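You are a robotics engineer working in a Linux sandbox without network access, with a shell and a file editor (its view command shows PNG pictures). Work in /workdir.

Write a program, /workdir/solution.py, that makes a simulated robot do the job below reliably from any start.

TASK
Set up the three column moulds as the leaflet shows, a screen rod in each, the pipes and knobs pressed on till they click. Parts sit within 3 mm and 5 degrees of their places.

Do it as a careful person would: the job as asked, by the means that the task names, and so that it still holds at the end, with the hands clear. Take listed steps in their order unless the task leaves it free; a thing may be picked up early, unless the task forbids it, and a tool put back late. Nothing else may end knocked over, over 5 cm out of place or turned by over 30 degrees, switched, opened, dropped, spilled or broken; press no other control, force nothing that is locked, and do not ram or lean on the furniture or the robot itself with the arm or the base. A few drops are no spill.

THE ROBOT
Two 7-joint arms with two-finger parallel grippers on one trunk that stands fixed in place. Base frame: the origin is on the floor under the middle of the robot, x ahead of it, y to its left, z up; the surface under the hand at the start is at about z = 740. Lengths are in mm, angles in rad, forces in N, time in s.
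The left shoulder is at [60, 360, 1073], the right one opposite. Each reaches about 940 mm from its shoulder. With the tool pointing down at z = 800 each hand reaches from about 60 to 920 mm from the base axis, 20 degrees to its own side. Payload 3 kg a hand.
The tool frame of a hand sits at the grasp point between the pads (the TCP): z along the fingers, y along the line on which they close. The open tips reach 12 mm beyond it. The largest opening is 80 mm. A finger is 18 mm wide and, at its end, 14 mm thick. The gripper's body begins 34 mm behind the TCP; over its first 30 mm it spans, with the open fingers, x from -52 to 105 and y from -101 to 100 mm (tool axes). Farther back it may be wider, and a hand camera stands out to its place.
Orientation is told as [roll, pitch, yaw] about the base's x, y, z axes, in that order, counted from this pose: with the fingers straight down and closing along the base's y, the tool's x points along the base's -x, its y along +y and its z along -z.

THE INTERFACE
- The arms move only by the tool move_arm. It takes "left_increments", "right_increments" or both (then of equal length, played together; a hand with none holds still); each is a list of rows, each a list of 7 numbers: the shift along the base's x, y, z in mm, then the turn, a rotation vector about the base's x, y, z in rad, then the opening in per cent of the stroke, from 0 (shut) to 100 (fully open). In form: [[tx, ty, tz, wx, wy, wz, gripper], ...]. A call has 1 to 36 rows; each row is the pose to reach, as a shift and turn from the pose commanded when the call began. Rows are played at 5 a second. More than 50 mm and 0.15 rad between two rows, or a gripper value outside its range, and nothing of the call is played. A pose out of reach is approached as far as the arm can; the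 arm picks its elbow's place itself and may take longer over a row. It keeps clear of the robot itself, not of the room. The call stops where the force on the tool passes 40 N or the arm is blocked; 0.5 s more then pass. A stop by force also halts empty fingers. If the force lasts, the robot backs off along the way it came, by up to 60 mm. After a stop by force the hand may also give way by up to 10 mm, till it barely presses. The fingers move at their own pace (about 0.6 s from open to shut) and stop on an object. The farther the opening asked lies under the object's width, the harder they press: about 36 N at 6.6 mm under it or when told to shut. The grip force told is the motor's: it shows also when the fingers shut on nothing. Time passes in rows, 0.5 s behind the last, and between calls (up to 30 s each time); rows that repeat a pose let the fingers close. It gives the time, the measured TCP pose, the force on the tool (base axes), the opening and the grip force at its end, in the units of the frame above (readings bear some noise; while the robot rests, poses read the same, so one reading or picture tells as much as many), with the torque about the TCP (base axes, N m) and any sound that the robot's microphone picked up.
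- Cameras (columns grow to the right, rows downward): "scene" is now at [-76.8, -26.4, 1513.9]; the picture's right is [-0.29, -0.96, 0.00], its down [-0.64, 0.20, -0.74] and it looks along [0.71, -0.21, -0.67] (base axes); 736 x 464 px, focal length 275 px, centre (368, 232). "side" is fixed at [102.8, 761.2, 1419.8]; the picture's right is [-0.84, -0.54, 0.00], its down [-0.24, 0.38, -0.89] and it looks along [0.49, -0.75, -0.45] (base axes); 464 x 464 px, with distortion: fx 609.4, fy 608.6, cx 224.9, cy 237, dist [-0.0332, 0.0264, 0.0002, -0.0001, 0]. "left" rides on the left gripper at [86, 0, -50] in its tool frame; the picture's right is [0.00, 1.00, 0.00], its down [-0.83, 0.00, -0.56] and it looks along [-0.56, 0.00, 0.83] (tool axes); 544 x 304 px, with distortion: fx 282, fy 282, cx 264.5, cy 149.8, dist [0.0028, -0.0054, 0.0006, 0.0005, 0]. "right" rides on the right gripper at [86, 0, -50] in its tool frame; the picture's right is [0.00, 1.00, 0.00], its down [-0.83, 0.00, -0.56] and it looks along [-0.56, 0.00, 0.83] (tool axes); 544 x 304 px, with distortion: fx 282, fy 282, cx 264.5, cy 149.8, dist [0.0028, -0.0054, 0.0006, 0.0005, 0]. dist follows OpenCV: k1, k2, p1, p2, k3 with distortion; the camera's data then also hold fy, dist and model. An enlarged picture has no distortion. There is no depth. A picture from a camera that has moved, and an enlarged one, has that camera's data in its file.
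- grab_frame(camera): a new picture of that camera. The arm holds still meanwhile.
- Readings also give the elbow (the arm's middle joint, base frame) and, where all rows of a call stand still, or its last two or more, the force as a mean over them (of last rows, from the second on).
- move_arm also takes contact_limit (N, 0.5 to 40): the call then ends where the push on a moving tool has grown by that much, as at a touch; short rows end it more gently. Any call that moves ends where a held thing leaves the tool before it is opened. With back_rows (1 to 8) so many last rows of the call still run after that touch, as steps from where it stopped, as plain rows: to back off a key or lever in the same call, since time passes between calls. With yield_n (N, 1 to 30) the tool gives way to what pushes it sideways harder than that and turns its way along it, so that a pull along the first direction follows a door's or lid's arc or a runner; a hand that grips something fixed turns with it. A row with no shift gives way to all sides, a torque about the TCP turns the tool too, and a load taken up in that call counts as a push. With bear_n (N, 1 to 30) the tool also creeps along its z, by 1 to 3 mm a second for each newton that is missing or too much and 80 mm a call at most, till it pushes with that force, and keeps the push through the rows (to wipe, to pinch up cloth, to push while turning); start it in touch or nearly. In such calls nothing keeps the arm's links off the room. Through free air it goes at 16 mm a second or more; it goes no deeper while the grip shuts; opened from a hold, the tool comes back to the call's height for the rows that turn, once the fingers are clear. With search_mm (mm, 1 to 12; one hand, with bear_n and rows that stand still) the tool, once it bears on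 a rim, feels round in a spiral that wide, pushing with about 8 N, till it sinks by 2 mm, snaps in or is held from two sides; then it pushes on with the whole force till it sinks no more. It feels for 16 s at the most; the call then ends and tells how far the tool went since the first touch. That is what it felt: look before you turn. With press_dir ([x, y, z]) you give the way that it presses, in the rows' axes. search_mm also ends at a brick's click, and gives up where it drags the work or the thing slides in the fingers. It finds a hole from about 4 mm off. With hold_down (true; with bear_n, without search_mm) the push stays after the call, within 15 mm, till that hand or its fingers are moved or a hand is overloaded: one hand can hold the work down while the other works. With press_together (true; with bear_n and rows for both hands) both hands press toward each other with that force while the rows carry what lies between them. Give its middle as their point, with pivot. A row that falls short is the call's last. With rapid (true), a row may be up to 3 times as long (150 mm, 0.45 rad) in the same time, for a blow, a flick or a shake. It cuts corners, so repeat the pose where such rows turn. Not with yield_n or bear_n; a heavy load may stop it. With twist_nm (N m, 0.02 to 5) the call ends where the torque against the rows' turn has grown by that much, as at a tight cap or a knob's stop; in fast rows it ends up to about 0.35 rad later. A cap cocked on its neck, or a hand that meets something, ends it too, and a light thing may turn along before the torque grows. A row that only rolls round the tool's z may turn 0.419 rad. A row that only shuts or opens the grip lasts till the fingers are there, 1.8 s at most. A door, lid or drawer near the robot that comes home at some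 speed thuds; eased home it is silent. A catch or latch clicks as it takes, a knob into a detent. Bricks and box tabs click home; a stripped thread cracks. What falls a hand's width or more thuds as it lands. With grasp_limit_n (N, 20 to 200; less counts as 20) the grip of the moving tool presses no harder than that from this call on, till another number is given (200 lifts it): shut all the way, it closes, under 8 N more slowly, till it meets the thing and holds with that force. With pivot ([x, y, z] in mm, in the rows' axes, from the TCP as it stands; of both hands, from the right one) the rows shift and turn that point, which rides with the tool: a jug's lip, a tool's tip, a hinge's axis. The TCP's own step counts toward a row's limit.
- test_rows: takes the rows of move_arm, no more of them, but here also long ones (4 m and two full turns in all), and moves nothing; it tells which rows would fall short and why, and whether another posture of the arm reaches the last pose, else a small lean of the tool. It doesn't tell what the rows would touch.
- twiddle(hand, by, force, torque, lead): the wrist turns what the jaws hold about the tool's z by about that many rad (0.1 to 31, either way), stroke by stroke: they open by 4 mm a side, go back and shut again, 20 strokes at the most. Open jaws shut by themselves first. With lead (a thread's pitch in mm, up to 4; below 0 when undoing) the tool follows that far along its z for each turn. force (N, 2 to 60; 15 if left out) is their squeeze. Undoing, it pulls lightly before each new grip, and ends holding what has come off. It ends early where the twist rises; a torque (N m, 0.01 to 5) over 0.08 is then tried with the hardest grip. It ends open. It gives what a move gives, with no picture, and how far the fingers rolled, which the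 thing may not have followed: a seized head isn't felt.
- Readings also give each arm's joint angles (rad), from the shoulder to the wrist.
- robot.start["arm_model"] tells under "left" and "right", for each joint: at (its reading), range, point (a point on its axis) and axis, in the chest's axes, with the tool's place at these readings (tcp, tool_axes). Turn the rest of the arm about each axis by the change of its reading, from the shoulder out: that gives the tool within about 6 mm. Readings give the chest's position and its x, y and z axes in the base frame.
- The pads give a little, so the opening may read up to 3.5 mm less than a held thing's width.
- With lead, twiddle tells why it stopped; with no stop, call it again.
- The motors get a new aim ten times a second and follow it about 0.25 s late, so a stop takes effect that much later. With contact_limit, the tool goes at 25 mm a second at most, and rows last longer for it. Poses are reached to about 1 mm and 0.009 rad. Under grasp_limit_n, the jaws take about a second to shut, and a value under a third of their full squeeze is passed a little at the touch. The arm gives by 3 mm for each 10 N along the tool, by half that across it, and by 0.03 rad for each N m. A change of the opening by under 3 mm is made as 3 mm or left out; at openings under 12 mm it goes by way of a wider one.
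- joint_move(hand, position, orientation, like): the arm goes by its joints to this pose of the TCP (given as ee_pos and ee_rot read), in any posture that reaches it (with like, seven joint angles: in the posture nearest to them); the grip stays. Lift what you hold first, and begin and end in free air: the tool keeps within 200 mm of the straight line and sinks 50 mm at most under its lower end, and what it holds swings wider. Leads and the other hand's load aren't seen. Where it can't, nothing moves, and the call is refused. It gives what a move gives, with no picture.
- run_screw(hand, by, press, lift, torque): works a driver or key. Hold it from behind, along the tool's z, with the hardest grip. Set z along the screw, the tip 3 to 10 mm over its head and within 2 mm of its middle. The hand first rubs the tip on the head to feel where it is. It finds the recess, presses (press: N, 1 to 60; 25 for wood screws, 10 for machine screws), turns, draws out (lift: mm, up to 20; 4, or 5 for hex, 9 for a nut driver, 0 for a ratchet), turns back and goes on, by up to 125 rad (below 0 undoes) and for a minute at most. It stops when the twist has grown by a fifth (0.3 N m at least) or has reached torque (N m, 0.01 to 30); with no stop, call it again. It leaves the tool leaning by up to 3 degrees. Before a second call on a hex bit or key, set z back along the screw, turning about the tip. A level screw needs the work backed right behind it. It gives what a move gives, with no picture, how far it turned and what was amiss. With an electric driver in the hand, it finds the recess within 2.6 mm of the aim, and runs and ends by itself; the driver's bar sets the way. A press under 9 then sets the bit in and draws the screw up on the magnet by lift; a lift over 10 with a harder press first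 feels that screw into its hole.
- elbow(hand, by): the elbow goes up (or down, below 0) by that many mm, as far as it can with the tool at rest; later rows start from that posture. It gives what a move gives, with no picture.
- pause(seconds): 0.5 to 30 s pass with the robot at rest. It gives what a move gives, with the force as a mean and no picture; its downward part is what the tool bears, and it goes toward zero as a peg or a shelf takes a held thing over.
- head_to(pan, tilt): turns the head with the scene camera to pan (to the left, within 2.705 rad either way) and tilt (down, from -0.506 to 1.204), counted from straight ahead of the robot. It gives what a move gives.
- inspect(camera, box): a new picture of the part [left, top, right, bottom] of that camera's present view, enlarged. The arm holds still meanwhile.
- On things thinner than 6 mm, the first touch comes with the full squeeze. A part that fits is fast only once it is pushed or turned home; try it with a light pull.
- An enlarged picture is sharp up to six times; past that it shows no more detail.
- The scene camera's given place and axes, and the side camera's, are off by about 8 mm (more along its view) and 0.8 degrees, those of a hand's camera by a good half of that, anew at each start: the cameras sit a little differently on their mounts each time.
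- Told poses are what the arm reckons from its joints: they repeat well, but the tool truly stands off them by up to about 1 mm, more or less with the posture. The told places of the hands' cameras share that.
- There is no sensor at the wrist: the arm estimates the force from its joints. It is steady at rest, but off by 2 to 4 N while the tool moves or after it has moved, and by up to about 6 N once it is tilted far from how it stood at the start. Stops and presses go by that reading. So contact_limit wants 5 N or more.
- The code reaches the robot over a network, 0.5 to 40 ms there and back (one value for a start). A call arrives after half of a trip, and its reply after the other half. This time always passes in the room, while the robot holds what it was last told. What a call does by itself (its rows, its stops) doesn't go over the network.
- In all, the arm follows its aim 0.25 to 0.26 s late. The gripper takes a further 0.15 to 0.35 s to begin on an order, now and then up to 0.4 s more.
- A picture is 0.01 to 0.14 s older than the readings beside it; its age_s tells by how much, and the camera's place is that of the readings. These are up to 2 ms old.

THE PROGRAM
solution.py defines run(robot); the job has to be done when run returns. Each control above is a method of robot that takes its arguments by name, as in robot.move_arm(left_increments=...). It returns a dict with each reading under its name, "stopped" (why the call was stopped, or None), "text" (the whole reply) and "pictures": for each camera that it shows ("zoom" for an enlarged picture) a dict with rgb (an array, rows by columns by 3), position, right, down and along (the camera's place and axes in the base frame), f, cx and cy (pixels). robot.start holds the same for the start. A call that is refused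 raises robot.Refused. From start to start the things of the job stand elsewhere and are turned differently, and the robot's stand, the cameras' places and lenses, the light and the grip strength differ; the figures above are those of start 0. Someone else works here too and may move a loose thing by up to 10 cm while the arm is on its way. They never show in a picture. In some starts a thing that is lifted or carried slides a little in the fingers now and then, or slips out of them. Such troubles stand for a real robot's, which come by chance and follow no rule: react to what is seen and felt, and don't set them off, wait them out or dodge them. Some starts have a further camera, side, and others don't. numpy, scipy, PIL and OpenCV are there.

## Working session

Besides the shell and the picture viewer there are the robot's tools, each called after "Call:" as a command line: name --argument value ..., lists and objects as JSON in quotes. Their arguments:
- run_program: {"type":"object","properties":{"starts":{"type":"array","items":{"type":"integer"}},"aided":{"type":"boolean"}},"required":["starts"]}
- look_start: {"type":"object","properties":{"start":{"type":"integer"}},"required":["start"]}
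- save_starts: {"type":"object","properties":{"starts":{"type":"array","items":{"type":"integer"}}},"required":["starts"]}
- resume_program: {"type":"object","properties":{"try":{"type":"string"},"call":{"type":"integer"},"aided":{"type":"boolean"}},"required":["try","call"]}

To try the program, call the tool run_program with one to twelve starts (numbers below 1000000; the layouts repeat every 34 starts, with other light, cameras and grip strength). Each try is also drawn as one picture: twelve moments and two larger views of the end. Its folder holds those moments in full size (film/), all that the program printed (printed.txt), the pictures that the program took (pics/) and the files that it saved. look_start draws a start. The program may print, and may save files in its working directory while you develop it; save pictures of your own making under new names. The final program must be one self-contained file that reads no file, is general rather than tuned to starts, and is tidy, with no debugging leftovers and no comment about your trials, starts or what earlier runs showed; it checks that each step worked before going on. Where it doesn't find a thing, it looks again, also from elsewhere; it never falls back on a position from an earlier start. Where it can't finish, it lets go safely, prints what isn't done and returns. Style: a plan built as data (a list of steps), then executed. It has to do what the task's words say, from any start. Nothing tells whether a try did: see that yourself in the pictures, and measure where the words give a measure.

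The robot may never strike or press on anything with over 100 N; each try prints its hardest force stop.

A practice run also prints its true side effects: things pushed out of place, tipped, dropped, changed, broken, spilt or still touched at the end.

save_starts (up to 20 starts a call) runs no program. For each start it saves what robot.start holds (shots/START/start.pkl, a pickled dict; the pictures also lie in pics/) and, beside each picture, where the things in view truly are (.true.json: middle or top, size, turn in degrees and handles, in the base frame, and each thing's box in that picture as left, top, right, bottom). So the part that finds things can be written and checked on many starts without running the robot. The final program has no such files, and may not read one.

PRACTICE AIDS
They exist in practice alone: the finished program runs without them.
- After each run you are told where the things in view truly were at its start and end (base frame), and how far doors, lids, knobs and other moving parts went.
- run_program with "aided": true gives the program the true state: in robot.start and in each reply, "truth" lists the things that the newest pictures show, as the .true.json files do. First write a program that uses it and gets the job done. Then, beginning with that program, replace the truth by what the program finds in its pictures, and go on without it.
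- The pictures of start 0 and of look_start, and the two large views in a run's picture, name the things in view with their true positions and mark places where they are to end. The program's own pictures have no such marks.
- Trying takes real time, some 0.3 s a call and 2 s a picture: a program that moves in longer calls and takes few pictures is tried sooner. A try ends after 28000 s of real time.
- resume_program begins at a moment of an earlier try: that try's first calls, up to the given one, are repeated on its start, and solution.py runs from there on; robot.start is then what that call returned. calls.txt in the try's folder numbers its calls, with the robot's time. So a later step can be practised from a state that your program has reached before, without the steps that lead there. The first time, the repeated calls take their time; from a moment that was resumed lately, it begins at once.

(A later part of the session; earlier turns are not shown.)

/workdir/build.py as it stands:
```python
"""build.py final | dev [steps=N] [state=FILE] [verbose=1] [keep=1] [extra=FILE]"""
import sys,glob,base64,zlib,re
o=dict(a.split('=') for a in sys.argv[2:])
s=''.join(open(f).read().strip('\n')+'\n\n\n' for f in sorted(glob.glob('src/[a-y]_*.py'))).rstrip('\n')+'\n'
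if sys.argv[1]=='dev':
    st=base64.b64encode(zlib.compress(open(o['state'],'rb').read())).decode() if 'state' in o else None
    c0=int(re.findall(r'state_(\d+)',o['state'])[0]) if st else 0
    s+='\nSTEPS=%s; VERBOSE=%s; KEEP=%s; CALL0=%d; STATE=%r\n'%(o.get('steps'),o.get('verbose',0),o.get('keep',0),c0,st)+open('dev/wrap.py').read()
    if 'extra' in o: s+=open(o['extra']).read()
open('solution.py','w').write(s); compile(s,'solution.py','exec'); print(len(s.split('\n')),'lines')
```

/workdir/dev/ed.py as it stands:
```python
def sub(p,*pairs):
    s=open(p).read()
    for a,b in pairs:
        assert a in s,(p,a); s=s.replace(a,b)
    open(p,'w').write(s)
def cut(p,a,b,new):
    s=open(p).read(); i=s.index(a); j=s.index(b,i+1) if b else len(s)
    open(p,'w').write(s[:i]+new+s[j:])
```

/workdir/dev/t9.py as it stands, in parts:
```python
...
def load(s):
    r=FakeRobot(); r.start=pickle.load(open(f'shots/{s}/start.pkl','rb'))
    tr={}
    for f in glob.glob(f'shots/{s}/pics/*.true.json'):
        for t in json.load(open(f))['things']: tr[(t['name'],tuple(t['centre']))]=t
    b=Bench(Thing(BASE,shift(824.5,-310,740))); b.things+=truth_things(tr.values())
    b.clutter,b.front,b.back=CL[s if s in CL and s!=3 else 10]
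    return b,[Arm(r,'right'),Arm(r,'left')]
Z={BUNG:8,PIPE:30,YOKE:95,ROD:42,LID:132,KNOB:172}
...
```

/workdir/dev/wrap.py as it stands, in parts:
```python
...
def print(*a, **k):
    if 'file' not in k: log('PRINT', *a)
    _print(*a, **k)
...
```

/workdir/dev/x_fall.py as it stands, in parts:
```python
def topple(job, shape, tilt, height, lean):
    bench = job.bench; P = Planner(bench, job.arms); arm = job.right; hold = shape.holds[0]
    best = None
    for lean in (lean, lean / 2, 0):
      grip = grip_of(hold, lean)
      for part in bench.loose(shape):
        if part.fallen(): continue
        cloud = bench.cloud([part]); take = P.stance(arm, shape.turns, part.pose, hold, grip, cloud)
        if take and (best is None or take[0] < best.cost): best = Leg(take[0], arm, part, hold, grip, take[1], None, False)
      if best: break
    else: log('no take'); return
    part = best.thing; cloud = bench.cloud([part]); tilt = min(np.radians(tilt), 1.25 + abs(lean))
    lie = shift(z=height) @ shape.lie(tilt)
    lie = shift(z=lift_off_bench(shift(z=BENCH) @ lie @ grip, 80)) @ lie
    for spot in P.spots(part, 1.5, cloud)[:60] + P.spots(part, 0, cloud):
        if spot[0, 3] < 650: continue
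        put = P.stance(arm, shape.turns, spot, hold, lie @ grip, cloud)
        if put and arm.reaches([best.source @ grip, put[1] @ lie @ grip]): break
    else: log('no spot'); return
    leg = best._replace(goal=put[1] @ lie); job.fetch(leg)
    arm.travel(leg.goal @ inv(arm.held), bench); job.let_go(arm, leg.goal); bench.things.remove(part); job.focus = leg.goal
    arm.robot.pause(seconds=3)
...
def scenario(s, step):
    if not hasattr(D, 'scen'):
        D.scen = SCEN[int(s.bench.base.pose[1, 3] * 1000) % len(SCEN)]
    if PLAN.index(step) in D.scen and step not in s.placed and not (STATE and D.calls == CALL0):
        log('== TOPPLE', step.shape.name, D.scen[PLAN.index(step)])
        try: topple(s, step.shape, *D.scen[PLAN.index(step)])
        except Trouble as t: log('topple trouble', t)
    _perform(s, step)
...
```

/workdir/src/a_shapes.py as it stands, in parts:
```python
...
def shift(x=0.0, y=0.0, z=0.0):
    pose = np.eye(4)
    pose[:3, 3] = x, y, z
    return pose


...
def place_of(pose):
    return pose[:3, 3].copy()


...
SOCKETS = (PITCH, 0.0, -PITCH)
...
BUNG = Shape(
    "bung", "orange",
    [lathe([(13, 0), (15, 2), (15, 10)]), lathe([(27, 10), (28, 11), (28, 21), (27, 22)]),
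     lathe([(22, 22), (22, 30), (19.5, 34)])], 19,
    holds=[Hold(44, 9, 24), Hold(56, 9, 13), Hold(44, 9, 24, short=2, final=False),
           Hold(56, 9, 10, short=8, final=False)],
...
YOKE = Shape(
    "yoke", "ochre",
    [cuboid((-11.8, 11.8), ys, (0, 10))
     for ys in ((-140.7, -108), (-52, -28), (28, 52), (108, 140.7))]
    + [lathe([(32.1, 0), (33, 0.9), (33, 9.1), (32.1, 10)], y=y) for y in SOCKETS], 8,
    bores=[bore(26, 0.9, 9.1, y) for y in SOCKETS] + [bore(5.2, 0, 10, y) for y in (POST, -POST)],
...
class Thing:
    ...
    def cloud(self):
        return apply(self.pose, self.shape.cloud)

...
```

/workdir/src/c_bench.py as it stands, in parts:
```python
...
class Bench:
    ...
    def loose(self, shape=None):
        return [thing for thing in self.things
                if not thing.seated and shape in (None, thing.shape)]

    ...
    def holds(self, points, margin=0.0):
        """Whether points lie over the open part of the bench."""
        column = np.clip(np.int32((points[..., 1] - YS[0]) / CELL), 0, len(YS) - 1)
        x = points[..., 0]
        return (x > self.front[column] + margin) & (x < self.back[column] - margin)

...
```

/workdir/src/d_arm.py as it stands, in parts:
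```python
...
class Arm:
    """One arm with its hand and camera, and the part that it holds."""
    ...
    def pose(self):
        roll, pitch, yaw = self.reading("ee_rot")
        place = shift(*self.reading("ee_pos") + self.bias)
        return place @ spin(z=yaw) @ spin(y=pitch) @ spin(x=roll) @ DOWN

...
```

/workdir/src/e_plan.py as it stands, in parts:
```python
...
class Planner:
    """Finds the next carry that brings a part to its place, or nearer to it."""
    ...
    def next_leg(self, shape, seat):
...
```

```bash
cd /workdir && grep -B3 -A8 'not where it was' runs/01[0-2]_*/log.txt | grep -e fetch -e 'not where' | cut -c1-170 | head -40
cat > dev/t21.py <<'E'
_a=open('dev/t9.py').read().split("if __name__")[0]; exec(_a)
Arm.reaches=lambda s,st: True
rng=np.random.default_rng(int(sys.argv[1])); import collections; R=collections.Counter()
for s in map(int,sys.argv[2:]):
    b,arms=load(s); P=Planner(b,arms); t0=time.time(); out=''; bad=0
    for sh in Z:
        ys=[0] if sh is YOKE else SOCKETS; k=0; when=rng.integers(len(ys)); out+=' |'+sh.name[0]
        for n in range(12):
            leg=P.next_leg(sh,b.base.pose@shift(0,ys[k],Z[sh]))
            if leg is None: out+=' NONE'; break
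            if k==when:
                when=-1; part=leg.thing; old=part.pose; b.things.remove(part)
                for _ in range(200):
                    a=rng.uniform(0,7); part.pose=shift(*rng.uniform(30,100)*np.array([np.cos(a),np.sin(a)]))@old
                    if b.holds(part.cloud(),8).all() and cKDTree(b.cloud()[:,:2]).query(part.cloud()[:,:2])[0].min()>8: break
                else: part.pose=old
                b.things.append(part); out+=' (%s%s)'%(part.shape.name[0],place_of(part.pose)[:2].astype(int)); continue
            if leg.final: leg.thing.seated=True; k+=1; out+=' .'
            else: out+=' [%s]'%leg.thing.shape.name
            leg.thing.pose=leg.goal
            if k==len(ys): break
        R[sh.name,k==len(ys)]+=1; bad+=k<len(ys) or n>7
        for t,y in zip([t for t in b.things if t.shape is sh],ys): t.pose=b.base.pose@shift(0,y,Z[sh]); t.seated=True
    if bad: print(s,out,'%.0fs'%(time.time()-t0),flush=True)
print(sorted(R.items()))
E
(timeout 570 python dev/t21.py 1 0 1 2 3 4 5 6 7 8 9 0 1 2 3 4 5 6 7 8 9 > /tmp/a.txt 2>&1 & timeout 570 python dev/t21.py 2 10 11 12 13 14 15 16 17 18 19 10 11 12 13 14 15 16 17 18 19 > /tmp/b.txt 2>&1; wait; cat /tmp/a.txt /tmp/b.txt)
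```

```text
runs/010_start0/log.txt-  84   137 fetch right bung [600.  80.] lean 0.32 hold 44 0.0 final cost 29
runs/010_start0/log.txt:  89   148 PRINT Trying again, as a part is not where it was.
runs/010_start0/log.txt-  89   148 fetch right bung [651.97  31.39] lean 0.17 hold 44 0.0 final cost 37
runs/011_start0/log.txt-  40    61 fetch right bung [735.9  -22.72] lean 0.47 hold 44 0.0 final cost 56
runs/011_start0/log.txt:  44    68 PRINT Trying again, as a part is not where it was.
runs/011_start0/log.txt-  44    68 fetch right bung [680.67  -8.6 ] lean 0.17 hold 44 0.0 final cost 42
runs/011_start7/log.txt- 176   274 fetch right yoke [ 672. -136.] lean 0.00 hold 66 0.0 final cost 52
runs/011_start7/log.txt: 178   279 PRINT Trying again, as a part is not where it was.
runs/011_start7/log.txt- 180   282 fetch right yoke [ 672.04 -135.9 ] lean 0.00 hold 66 0.0 final cost 52
runs/011_start8/log.txt-  23    29 fetch right bung [630.87  -0.96] lean 0.60 hold 44 0.0 final cost 50
runs/011_start8/log.txt:  25    41 PRINT Trying again, as a part is not where it was.
runs/011_start8/log.txt-  27    43 fetch right bung [631.16  -0.8 ] lean 0.60 hold 44 0.0 final cost 53
runs/011_start8/log.txt:  29    48 PRINT Trying again, as a part is not where it was.
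runs/011_start8/log.txt-  31    50 fetch right bung [630.98  -0.86] lean 0.60 hold 44 0.0 final cost 53
runs/011_start8/log.txt:  33    54 PRINT Trying again, as a part is not where it was.
runs/011_start8/log.txt-  35    56 fetch right bung [631.02  -0.74] lean 0.60 hold 44 0.0 final cost 51
runs/011_start8/log.txt:  37    61 PRINT Trying again, as a part is not where it was.
runs/011_start8/log.txt-  39    63 fetch right bung [630.91  -0.62] lean 0.60 hold 44 0.0 final cost 49
runs/011_start8/log.txt:  41    67 PRINT Trying again, as a part is not where it was.
runs/011_start8/log.txt-  43    70 fetch right bung [630.76  -0.62] lean 0.60 hold 44 0.0 final cost 49
runs/011_start8/log.txt:  45    74 PRINT Trying again, as a part is not where it was.
runs/011_start8/log.txt-  47    76 fetch right bung [631.06  -0.79] lean 0.60 hold 44 0.0 final cost 53
runs/011_start8/log.txt:  49    80 PRINT Trying again, as a part is not where it was.
runs/011_start8/log.txt:  49    80 PRINT Giving up, as a part is not where it was.
runs/012_start11/log.txt- 233   344 fetch right rod [ 847.67 -481.31] lean 0.00 hold 6 0.0 final cost 30
runs/012_start11/log.txt: 235   347 PRINT Trying again, as a part is not where it was.
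runs/012_start11/log.txt- 235   347 fetch right rod [ 846.45 -482.11] lean 0.00 hold 6 0.0 final cost 29
runs/012_start11/log.txt- 334   485 fetch right knob [ 653.26 -238.86] lean 0.00 hold 23 0.0 final cost 7
runs/012_start11/log.txt: 338   489 PRINT Trying again, as a part is not where it was.
runs/012_start11/log.txt- 338   489 fetch right knob [ 703.41 -260.03] lean 0.00 hold 23 0.0 final cost 6
2  |b (b[628  44]) . . [pipe] . |p (p[ 719 -104]) . . . |y (y[ 719 -382]) [yoke] . |r . . (r[ 765 -508]) . |l (l[ 829 -501]) . . NONE |k . . (k[ 679 -133]) . 19s
[(('bung', True), 20), (('knob', True), 20), (('lid', False), 1), (('lid', True), 19), (('pipe', True), 20), (('rod', True), 20), (('yoke', True), 20)]
13  |b (b[632 -22]) . . . |p . . (p[812 -52]) . |y (y[ 662 -303]) [yoke] . |r . . (r[ 809 -554]) . |l . (l[ 871 -738]) . NONE |k . . (k[ 634 -311]) . 16s
[(('bung', True), 20), (('knob', True), 20), (('lid', False), 1), (('lid', True), 19), (('pipe', True), 20), (('rod', True), 20), (('yoke', True), 20)]
```

```bash
cd /workdir && python - <<'E'
import sys; sys.path.insert(0,'dev')
from ed import *
sub('dev/x_fall.py',("1.25 + abs(lean)","1.35 + abs(lean)"),("SCEN[int(s.bench.base.pose[1, 3] * 1000) % len(SCEN)]","SCEN[int(min(t.pose[0, 3] for t in s.bench.loose(BUNG)) > KEY)]"))
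E
python - <<'E'
import json,glob
for s in (12,18,14,15):
    tr={}
    for f in glob.glob(f'/workdir/shots/{s}/pics/*.true.json'):
        for t in json.load(open(f))['things']:
            if 'bung' in t['name']: tr[tuple(t['centre'])]=1
    print(s,sorted(tr))
E
```

```text
12 [(618.0, -22.0, 757.0), (757.0, 13.0, 757.0), (836.0, 17.0, 757.0)]
18 [(605.0, 15.0, 757.0), (693.0, 2.0, 757.0), (797.0, -10.0, 757.0)]
14 [(604.0, -1.0, 757.0), (714.0, -24.0, 757.0), (869.0, 22.0, 757.0)]
15 [(613.0, 1.0, 757.0), (743.0, -6.0, 757.0), (840.0, 18.0, 757.0)]
```

```bash
cd /workdir && cat > /tmp/x.py <<'E'
KEY = 611
SCEN = [{0: (112, 3, -0.6), 7: (40, 60, -0.17), 10: (112, 3, -0.6)}, {0: (40, 3, -0.3), 1: (88, 3, -0.6), 3: (40, 60, -0.17), 8: (30, 20, 0.17), 13: (80, 6, 0)}]
E
cat dev/x_fall.py >> /tmp/x.py; python build.py dev extra=/tmp/x.py
```

```text
1876 lines
```

Call:
run_program --starts '[18,12]' --aided true

```text
start 18: the program ran to its end; ended at 833 s after 543 calls; force stops 3, the hardest at 40 N; side effects: none; picture: runs/019_start18/film.png
truly, at the start (base frame, mm): foot bung middle [605.0, 15.0, 757.0], turned -102.0 degrees; flower screen rod middle [665.0, -487.0, 811.0], turned -116.0 degrees; guide lid middle [607.0, -611.0, 750.0], turned -105.0 degrees; foot bung middle [693.0, 2.0, 757.0], turned -78.0 degrees; flower screen rod middle [756.0, -514.0, 811.0], turned -60.0 degrees; guide lid middle [700.0, -617.0, 750.0], turned -88.0 degrees; foot bung middle [797.0, -10.0, 757.0], turned -57.0 degrees; flower screen rod middle [881.0, -563.0, 811.0], turned -101.0 degrees; guide lid middle [807.0, -597.0, 750.0], turned -104.0 degrees; pipe yoke middle [740.0, -295.0, 745.0], turned -83.0 degrees; mould pipe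 middle [598.0, -139.0, 795.0], turned 9.0 degrees; pull knob middle [621.0, -199.0, 751.0], turned 11.0 degrees; mould pipe middle [703.0, -100.0, 795.0], turned 28.0 degrees; pull knob middle [624.0, -246.0, 751.0], turned 3.0 degrees; mould pipe middle [879.0, -117.0, 795.0], turned -20.0 degrees; pull knob middle [641.0, -415.0, 751.0], turned 4.0 degrees
truly, at the end (base frame, mm): foot bung middle [825.0, -390.0, 765.0], turned 67.0 degrees; flower screen rod middle [824.0, -390.0, 853.0], turned -62.0 degrees; guide lid middle [824.0, -390.0, 882.0], turned 32.0 degrees; foot bung middle [825.0, -230.0, 765.0], turned -93.0 degrees; flower screen rod middle [825.0, -310.0, 853.0], turned -66.0 degrees; guide lid middle [825.0, -229.0, 882.0], turned -30.0 degrees; foot bung middle [825.0, -310.0, 765.0], turned -96.0 degrees; flower screen rod middle [824.0, -229.0, 853.0], turned -98.0 degrees; guide lid middle [825.0, -310.0, 882.0], turned -58.0 degrees; pipe yoke middle [826.0, -309.0, 835.0], turned -90.0 degrees; mould pipe middle [825.0, -230.0, 825.0], turned 38.0 degrees; pull knob middle [825.0, -310.0, 923.0], turned -66.0 degrees; mould pipe middle [825.0, -310.0, 825.0], turned 56.0 degrees; pull knob middle [824.0, -390.0, 923.0], turned -9.0 degrees; mould pipe middle [825.0, -390.0, 825.0], turned 37.0 degrees; pull knob middle [825.0, -229.0, 923.0], turned 7.0 degrees
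Trying again, as a part is not where it was.
END placed 16 real 1588 s cpu 70

start 12: the program ran to its end; ended at 463 s after 243 calls; force stops 16, the hardest at 40 N; side effects: none; picture: runs/019_start12/film.png
truly, at the start (base frame, mm): foot bung middle [618.0, -22.0, 757.0], turned -80.0 degrees; flower screen rod middle [608.0, -476.0, 811.0], turned -97.0 degrees; guide lid middle [651.0, -609.0, 750.0], turned -110.0 degrees; foot bung middle [757.0, 13.0, 757.0], turned -87.0 degrees; flower screen rod middle [759.0, -531.0, 811.0], turned -75.0 degrees; guide lid middle [745.0, -634.0, 750.0], turned -79.0 degrees; foot bung middle [836.0, 17.0, 757.0], turned -100.0 degrees; flower screen rod middle [826.0, -532.0, 811.0], turned -98.0 degrees; guide lid middle [834.0, -654.0, 750.0], turned -81.0 degrees; pipe yoke middle [726.0, -325.0, 745.0], turned -101.0 degrees; mould pipe middle [602.0, -158.0, 795.0], turned 23.0 degrees; pull knob middle [596.0, -229.0, 751.0], turned 8.0 degrees; mould pipe middle [704.0, -82.0, 795.0], turned 29.0 degrees; pull knob middle [593.0, -422.0, 751.0], turned 1.0 degrees; mould pipe middle [813.0, -71.0, 795.0], turned 11.0 degrees; pull knob middle [605.0, -349.0, 751.0], turned -24.0 degrees
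truly, at the end (base frame, mm): foot bung middle [825.0, -230.0, 765.0], turned -164.0 degrees; flower screen rod middle [608.0, -476.0, 811.0], turned -97.0 degrees; guide lid middle [651.0, -609.0, 750.0], turned -110.0 degrees; foot bung middle [635.0, -670.0, 757.0], turned -37.0 degrees; flower screen rod middle [759.0, -531.0, 811.0], turned -75.0 degrees; guide lid middle [745.0, -634.0, 750.0], turned -79.0 degrees; foot bung middle [825.0, -310.0, 765.0], turned -154.0 degrees; flower screen rod middle [826.0, -532.0, 811.0], turned -98.0 degrees; guide lid middle [834.0, -654.0, 750.0], turned -81.0 degrees; pipe yoke middle [726.0, -325.0, 745.0], turned -101.0 degrees; mould pipe middle [602.0, -158.0, 795.0], turned 23.0 degrees; pull knob middle [596.0, -229.0, 751.0], turned 8.0 degrees; mould pipe middle [704.0, -82.0, 795.0], turned 29.0 degrees; pull knob middle [593.0, -422.0, 751.0], turned 1.0 degrees; mould pipe middle [602.0, 32.0, 795.0], turned 1.0 degrees; pull knob middle [605.0, -349.0, 751.0], turned -24.0 degrees
Trying again, as the right arm was stopped on its way.
Trying again, as the right arm was stopped on its way.
Trying again, as the right arm was stopped on its way.
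Trying again, as the right arm was stopped on its way.
Trying again, as the right arm was stopped on its way.
Trying again, as the right arm was stopped on its way.
Trying again, as the right arm was stopped on its way.
Trying again, as the right arm was stopped on its way.
Trying again, as the right arm was stopped on its way.
Trying again, as the right arm was stopped on its way.
Trying again, as a part is not where it was.
Giving up, as the bung could not be put in its place.
Not done: the bung at -80 mm along the base.
Not done: the pipe at +80 mm along the base.
Not done: the pipe at +0 mm along the base.
Not done: the pipe at -80 mm along the base.
Not done: the yoke at +0 mm along the base.
Not done: the rod at +80 mm along the base.
Not done: the rod at +0 mm along the base.
Not done: the rod at -80 mm along the base.
Not done: the lid at +80 mm along the base.
Not done: the lid at +0 mm along the base.
Not done: the lid at -80 mm along the base.
Not done: the knob at +80 mm along the base.
Not done: the knob at +0 mm along the base.
Not done: the knob at -80 mm along the base.
END placed 2 real 854 s cpu 84
```

```bash
cd /workdir; for s in 18 12; do cat runs/019_start$s/log.txt | cut -c1-200 | grep -e TOPPLE -e PRINT -e righting -e identify -e suspects -e missing -e thread -e 'no ' -e '!  *s'; echo; done
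```

```text
  23    29 survey cpu 8 base [ 826.33 -310.19  740.  ] [ 0.  0. -1.] cam [ 2.33 -0.    2.78] [ 9. -7.  6.] missing []
  23    29 == TOPPLE bung (112, 3, -0.6)
  40    62    missing ['bung']
  43    69    suspects bung ['[ 830.16 -643.95  757.  ] 0 (0.93 0.98)'] cpu 1
  49    76    identify bung True [ 828.16 -643.37  757.  ] tilt 180 head 2 rate 0.84 3 true[827.0, -643.0, 757.0] tilt 180 d=[ 1.16 -0.37  0.  ] cpu 2
  49    76    still missing [] after 1 views
  84   128    righting bung 180 rod to tilt 0 lift 0.0 lean 18 > 18 cpu 4
 108   153    righting bung 180 bung to tilt 101 lift 7.8 lean 14 > 65 cpu 4
 128   195       ! stopped in row 8 (right hand): the force on the tool passed its limit at 40 N (the reading []
 128   195    identify bung True [ 659.05 -749.14  757.  ] tilt 180 head 1 rate 0.92 2 true[659.0, -749.0, 757.0] tilt 180 d=[ 0.05 -0.14  0.  ] cpu 1
 129   195    righting bung 180 bung to tilt 90 lift 2.6 lean 56 > 34 cpu 3
 148   237       ! stopped in row 11 (right hand): the force on the tool passed its limit at 40 N (the readin []
 148   237    identify bung True [ 647.44 -685.58  768.  ] tilt 90 head -21 rate 0.93 2 true[647.0, -685.0, 768.0] tilt 90 d=[ 0.44 -0.58  0.  ] cpu 1
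 149   237    righting bung 90 bung to tilt 50 lift 0.0 lean 14 > 54 cpu 2
 169   281       ! stopped in row 8 (right hand): the force on the tool passed its limit at 40 N (the reading []
 169   281    identify bung True [ 613.74 -702.31  757.  ] tilt 0 head 0 rate 0.93 2 true[614.0, -702.0, 757.0] tilt 0 d=[-0.26 -0.31  0.  ] cpu 1
 281   433    thread True dT [-0.08  0.02 -0.07] dF [-0.7 -0.6  1.4] F [0.3 0.3 1.5] foot [ 0.53  0.08 42.12] tilt 4 w 63.6
 285   438 == TOPPLE rod (40, 60, -0.17)
 295   461    missing ['rod']
 297   464    suspects rod ['[705.   -31.96 752.21] 98 (1.00 0.77)'] cpu 0
 303   470    identify rod True [705.02 -33.37 752.85] tilt 98 head 82 rate 0.76 3 true[704.0, -33.0, 752.0] tilt 98 d=[ 1.02 -0.37  0.85] cpu 3
 303   470    still missing [] after 1 views
 336   521    righting rod 98 rod to tilt 98 lift 0.4 lean 0 > 0 cpu 2
 356   558    identify rod True [696.18 -88.67 752.21] tilt 98 head 168 rate 0.93 3 true[695.0, -88.0, 752.0] tilt 98 d=[ 1.18 -0.67  0.21] cpu 3
 357   558    righting rod 98 rod to tilt 0 lift 0.0 lean 49 > 49 cpu 1
 376   596    identify rod True [719.76 -64.65 811.  ] tilt 0 head 0 rate 0.86 3 true[719.0, -64.0, 811.0] tilt 0 d=[ 0.76 -0.65  0.  ] cpu 4
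 391   624 == TOPPLE lid (112, 3, -0.6)
 405   651    missing ['lid']
 408   657    suspects lid ['[ 797.83 -532.55  750.  ] 180 (0.88 0.83)'] cpu 0
 414   664    identify lid True [ 788.62 -534.74  750.  ] tilt 0 head 0 rate 0.85 3 true[788.0, -534.0, 750.0] tilt 0 d=[ 0.62 -0.74  0.  ] cpu 1
 414   664    still missing [] after 1 views
 469   743 PRINT Trying again, as a part is not where it was.
 469   743    missing ['knob']
 471   746    suspects knob ['[ 664.93 -463.38  751.  ] 0 (1.00 1.00)', '[844.37 154.62 751.  ] 0 (0.43 0.92)'] cpu 0
 477   754    identify knob True [ 664.08 -463.56  751.  ] tilt 0 head 0 rate 0.81 3 true[663.0, -463.0, 751.0] tilt 0 d=[ 1.08 -0.56  0.  ] cpu 1
 477   754    still missing [] after 1 views
 543   833 PRINT END placed 16 real 1588 s cpu 70

  23    29 survey cpu 9 base [ 824.58 -309.2   740.  ] [0. 0. 1.] cam [-2.12  6.22 -2.54] [ 5.  5. -1.] missing []
  23    29 == TOPPLE bung (40, 3, -0.3)
  35    60    missing ['bung']
  37    62    suspects bung ['[ 688.53 -152.86  757.  ] 0 (0.89 0.90)'] cpu 1
  43    69    identify bung True [ 688.05 -153.21  757.  ] tilt 0 head 0 rate 0.93 3 true[689.0, -154.0, 757.0] tilt 0 d=[-0.95  0.79  0.  ] cpu 3
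  43    69    still missing [] after 1 views
  60    98 == TOPPLE bung (88, 3, -0.6)
  77   128    missing ['bung']
  79   133    suspects bung ['[ 650.76 -687.58  757.  ] 0 (1.00 0.99)'] cpu 1
  84   142       ! stopped in row 10 (right hand): the force on the tool passed its limit at 40 N (the readin []
  84   142    identify bung True [ 648.35 -686.41  757.  ] tilt 180 head -2 rate 0.95 2 true[649.0, -687.0, 757.0] tilt 180 d=[-0.65  0.59  0.  ] cpu 1
  84   142    still missing [] after 1 views
 115   193    righting bung 180 bung to tilt 101 lift 0.0 lean 21 > 58 cpu 3
 136   237       ! stopped in row 8 (right hand): the force on the tool passed its limit at 40 N (the reading []
 136   237    identify bung True [ 639.   -755.09  757.  ] tilt 180 head 0 rate 0.89 2 true[639.0, -756.0, 757.0] tilt 180 d=[-0.    0.91  0.  ] cpu 1
 137   237    righting bung 180 bung to tilt 90 lift 2.6 lean 56 > 34 cpu 3
 145   259       ! stopped in row 25 (right hand): the force on the tool passed its limit at 40 N (the readin []
 145   259 PRINT Trying again, as the right arm was stopped on its way.
 158   284       ! stopped in row 10 (right hand): the force on the tool passed its limit at 40 N (the readin []
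 158   284    identify bung True [ 635.18 -670.66  757.  ] tilt 180 head -0 rate 0.90 2 true[635.0, -672.0, 757.0] tilt 180 d=[0.18 1.34 0.  ] cpu 1
 159   284    righting bung 180 bung to tilt 123 lift 0.0 lean 7 > 50 cpu 3
 179   327       ! stopped in row 8 (right hand): the force on the tool passed its limit at 40 N (the reading []
 179   327    identify bung True [ 580.54 -719.14  765.66] tilt 123 head -51 rate 0.95 2 true[581.0, -720.0, 766.0] tilt 123 d=[-0.46  0.86 -0.34] cpu 1
 180   327    righting bung 123 bung to tilt 101 lift 0.0 lean 35 > 57 cpu 2
 181   332       ! stopped in row 3 (right hand): the force on the tool passed its limit at 40 N (the reading []
 181   332 PRINT Trying again, as the right arm was stopped on its way.
 182   332    righting bung 123 bung to tilt 101 lift 0.0 lean 35 > 57 cpu 2
 183   336       ! stopped in row 3 (right hand): the force on the tool passed its limit at 40 N (the reading []
 183   336 PRINT Trying again, as the right arm was stopped on its way.
 184   336    righting bung 123 bung to tilt 101 lift 0.0 lean 35 > 57 cpu 2
 204   376       ! stopped in row 7 (right hand): the force on the tool passed its limit at 40 N (the reading []
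 204   376    identify bung True [ 605.66 -761.58  757.  ] tilt 180 head 1 rate 0.86 2 true[606.0, -762.0, 757.0] tilt 180 d=[-0.34  0.42  0.  ] cpu 1
 205   376    righting bung 180 bung to tilt 90 lift 2.6 lean 56 > 34 cpu 2
 206   381       ! stopped in row 2 (right hand): the force on the tool passed its limit at 40 N (the reading []
 206   381 PRINT Trying again, as the right arm was stopped on its way.
 207   381    righting bung 180 bung to tilt 90 lift 2.6 lean 56 > 34 cpu 3
 208   386       ! stopped in row 3 (right hand): the force on the tool passed its limit at 40 N (the reading []
 208   386 PRINT Trying again, as the right arm was stopped on its way.
 209   386    righting bung 180 bung to tilt 90 lift 2.6 lean 56 > 34 cpu 3
 210   391       ! stopped in row 2 (right hand): the force on the tool passed its limit at 40 N (the reading []
 210   391 PRINT Trying again, as the right arm was stopped on its way.
 211   391    righting bung 180 bung to tilt 90 lift 2.6 lean 56 > 34 cpu 3
 212   396       ! stopped in row 3 (right hand): the force on the tool passed its limit at 40 N (the reading []
 212   396 PRINT Trying again, as the right arm was stopped on its way.
 213   396    righting bung 180 bung to tilt 90 lift 2.6 lean 56 > 34 cpu 3
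 214   401       ! stopped in row 3 (right hand): the force on the tool passed its limit at 40 N (the reading []
 214   401 PRINT Trying again, as the right arm was stopped on its way.
 215   401    righting bung 180 bung to tilt 90 lift 2.6 lean 56 > 34 cpu 3
 216   406       ! stopped in row 3 (right hand): the force on the tool passed its limit at 40 N (the reading []
 216   406 PRINT Trying again, as the right arm was stopped on its way.
 217   406    righting bung 180 bung to tilt 90 lift 2.6 lean 56 > 34 cpu 3
 225   426       ! stopped in row 24 (right hand): the force on the tool passed its limit at 40 N (the readin []
 225   426 PRINT Trying again, as the right arm was stopped on its way.
 238   450       ! stopped in row 11 (right hand): the force on the tool passed its limit at 40 N (the readin []
 238   450    identify bung True [ 635.35 -670.75  757.  ] tilt 0 head 0 rate 0.89 2 true[635.0, -670.0, 757.0] tilt 180 d=[ 0.35 -0.75  0.  ] cpu 1
 242   458 PRINT Trying again, as a part is not where it was.
 242   458 PRINT Giving up, as the bung could not be put in its place.
 243   463 PRINT Not done: the bung at -80 mm along the base.
 243   463 PRINT Not done: the pipe at +80 mm along the base.
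 243   463 PRINT Not done: the pipe at +0 mm along the base.
 243   463 PRINT Not done: the pipe at -80 mm along the base.
 243   463 PRINT Not done: the yoke at +0 mm along the base.
 243   463 PRINT Not done: the rod at +80 mm along the base.
 243   463 PRINT Not done: the rod at +0 mm along the base.
 243   463 PRINT Not done: the rod at -80 mm along the base.
 243   463 PRINT Not done: the lid at +80 mm along the base.
 243   463 PRINT Not done: the lid at +0 mm along the base.
 243   463 PRINT Not done: the lid at -80 mm along the base.
 243   463 PRINT Not done: the knob at +80 mm along the base.
 243   463 PRINT Not done: the knob at +0 mm along the base.
 243   463 PRINT Not done: the knob at -80 mm along the base.
 243   463 PRINT END placed 2 real 854 s cpu 84
```

View /workdir/runs/019_start12/film.png

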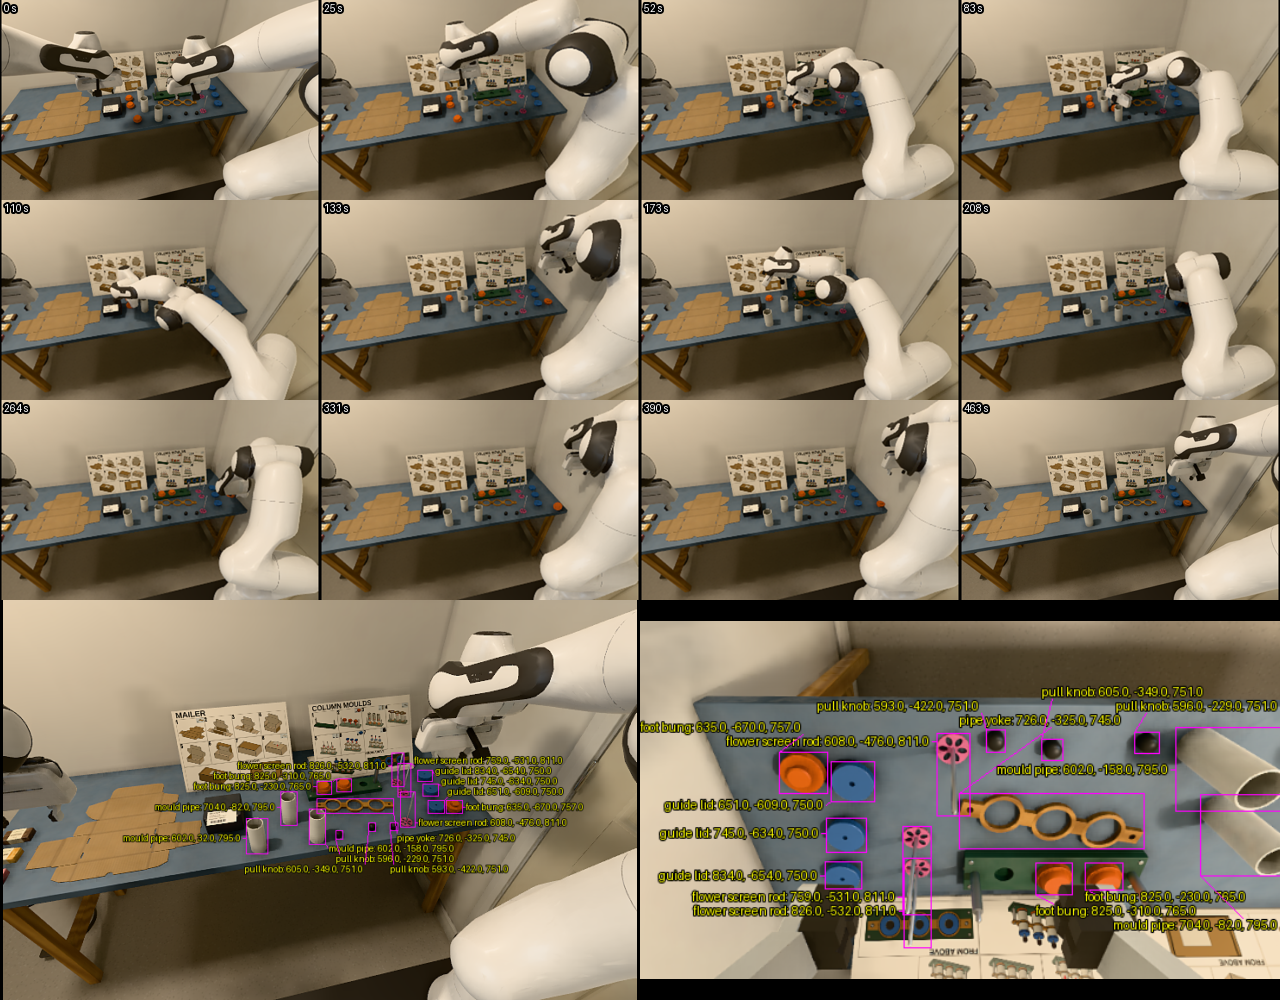

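```bash
cd /workdir && sed -n '/  77   128/,/ 145   259 PRINT/p' runs/019_start12/log.txt | cut -c1-200 | grep -v -e sight -e held | tail -32; sed -n '79,85p' runs/019_start12/calls.txt; ls runs/019_start12/pics | head -20
```

```text
  79   133    suspects bung ['[ 650.76 -687.58  757.  ] 0 (1.00 0.99)'] cpu 1
  84   142       ! stopped in row 10 (right hand): the force on the tool passed its limit at 40 N (the readin []
  84   142    identify bung True [ 648.35 -686.41  757.  ] tilt 180 head -2 rate 0.95 2 true[649.0, -687.0, 757.0] tilt 180 d=[-0.65  0.59  0.  ] cpu 1
  84   142    still missing [] after 1 views
  84   142       tilted foot bung [649.0, -687.0, 757.0] 180
  84   142 fetch right pipe [813.   -69.84] lean 0.17 hold 50 0.0 [600.  32.] cost 151
  90   155    lower True F [-1.   0.7  1.5] tcp [812.7 -71.7 837. ] w 67.6
  93   161    inhand [0.34 0.68 0.65] [ 7. -6.  3.] 0.60 1.00 true[601.0, 32.0, 845.0] tilt 0 d=[-1.58  0.34  1.05]
  95   164    lower True F [-2.1 -1.   5.1] tcp [600.7  31.9 837.3] w 49.6
  95   164    let go F [-2.1 -1.   5.1] tcp [600.7  31.9 837.3] w 49.6
  97   167 fetch right bung [835.39  16.66] lean 0.60 hold 44 0.0 final cost 84
 103   178    lower True F [-1.2 -0.1  0.7] tcp [835.6  17.4 779.4] w 61.6
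 106   185    inhand [0.24 0.33 1.02] [3. 6. 1.] 0.65 1.00 true[825.0, -309.0, 801.0] tilt 1 d=[-0.44 -0.08  0.12]
 106   185    aim [-0.35 -0.46  0.16] ['0.50 0.95']
 110   188    lined F [-0.6 -0.4  0.7] foot [ 0.21 -0.11 13.27] tilt 5 w 42.4
 111   190    lower True F [-2.2 -0.4  4.3] foot [ 0.46 -0.22  0.57] tilt 2 w 42.4
 111   190    let go F [-2.2 -0.4  4.3] foot [ 0.46 -0.22  0.57] tilt 2 w 42.4
 114   193    seat [-0.16 -0.3  -0.06] [1. 0. 0.] 0.15 1.00 true[825.0, -310.0, 765.0] tilt 0 d=[-0.57  0.49 -0.06]
 114   193 == STEP 2 bung -80.0
 115   193    righting bung 180 bung to tilt 101 lift 0.0 lean 21 > 58 cpu 3
 115   193 fetch right bung [ 648.35 -686.41] lean 2.78 hold 56 0.0 [ 617.62 -696.61] cost 103
 121   206    lower True F [-0.6  0.2  2. ] tcp [ 649.6 -686.4  756.9] w 74.5
 125   218    inhand [ 1.38 -0.33  0.58] [0. 1. 3.] 0.51 1.00 true[625.0, -712.0, 821.0] tilt 101 d=[ 0.19 -0.91  0.24]
 128   221    lower True F [-0.6 -0.2  7.3] tcp [ 622.6 -711.4  768.1] w 54.4
 128   221    let go F [-0.6 -0.2  7.3] tcp [ 622.6 -711.4  768.1] w 54.4
 136   237       ! stopped in row 8 (right hand): the force on the tool passed its limit at 40 N (the reading []
 136   237    identify bung True [ 639.   -755.09  757.  ] tilt 180 head 0 rate 0.89 2 true[639.0, -756.0, 757.0] tilt 180 d=[-0.    0.91  0.  ] cpu 1
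 137   237    righting bung 180 bung to tilt 90 lift 2.6 lean 56 > 34 cpu 3
 137   237 fetch right bung [ 639.   -755.09] lean 2.16 hold 56 0.0 [ 615.5  -697.28] cost 127
 143   251    lower True F [0.  0.  2.1] tcp [ 639.3 -756.2  765.5] w 73.5
 145   259       ! stopped in row 25 (right hand): the force on the tool passed its limit at 40 N (the readin []
 145   259 PRINT Trying again, as the right arm was stopped on its way.
79 133.1 s grab_frame
80 137.1 s move_arm
81 137.1 s inspect
82 139.2 s move_arm
83 139.3 s inspect
84 141.8 s move_arm
85 150.0 s move_arm
000_left.json
000_left.png
000_right.json
000_right.png
000_scene.json
000_scene.png
000_side.json
000_side.png
003_right.json
003_right.png
006_zoom.json
006_zoom.png
008_zoom.json
008_zoom.png
011_zoom.json
011_zoom.png
013_zoom.json
013_zoom.png
016_right.json
016_right.png
```

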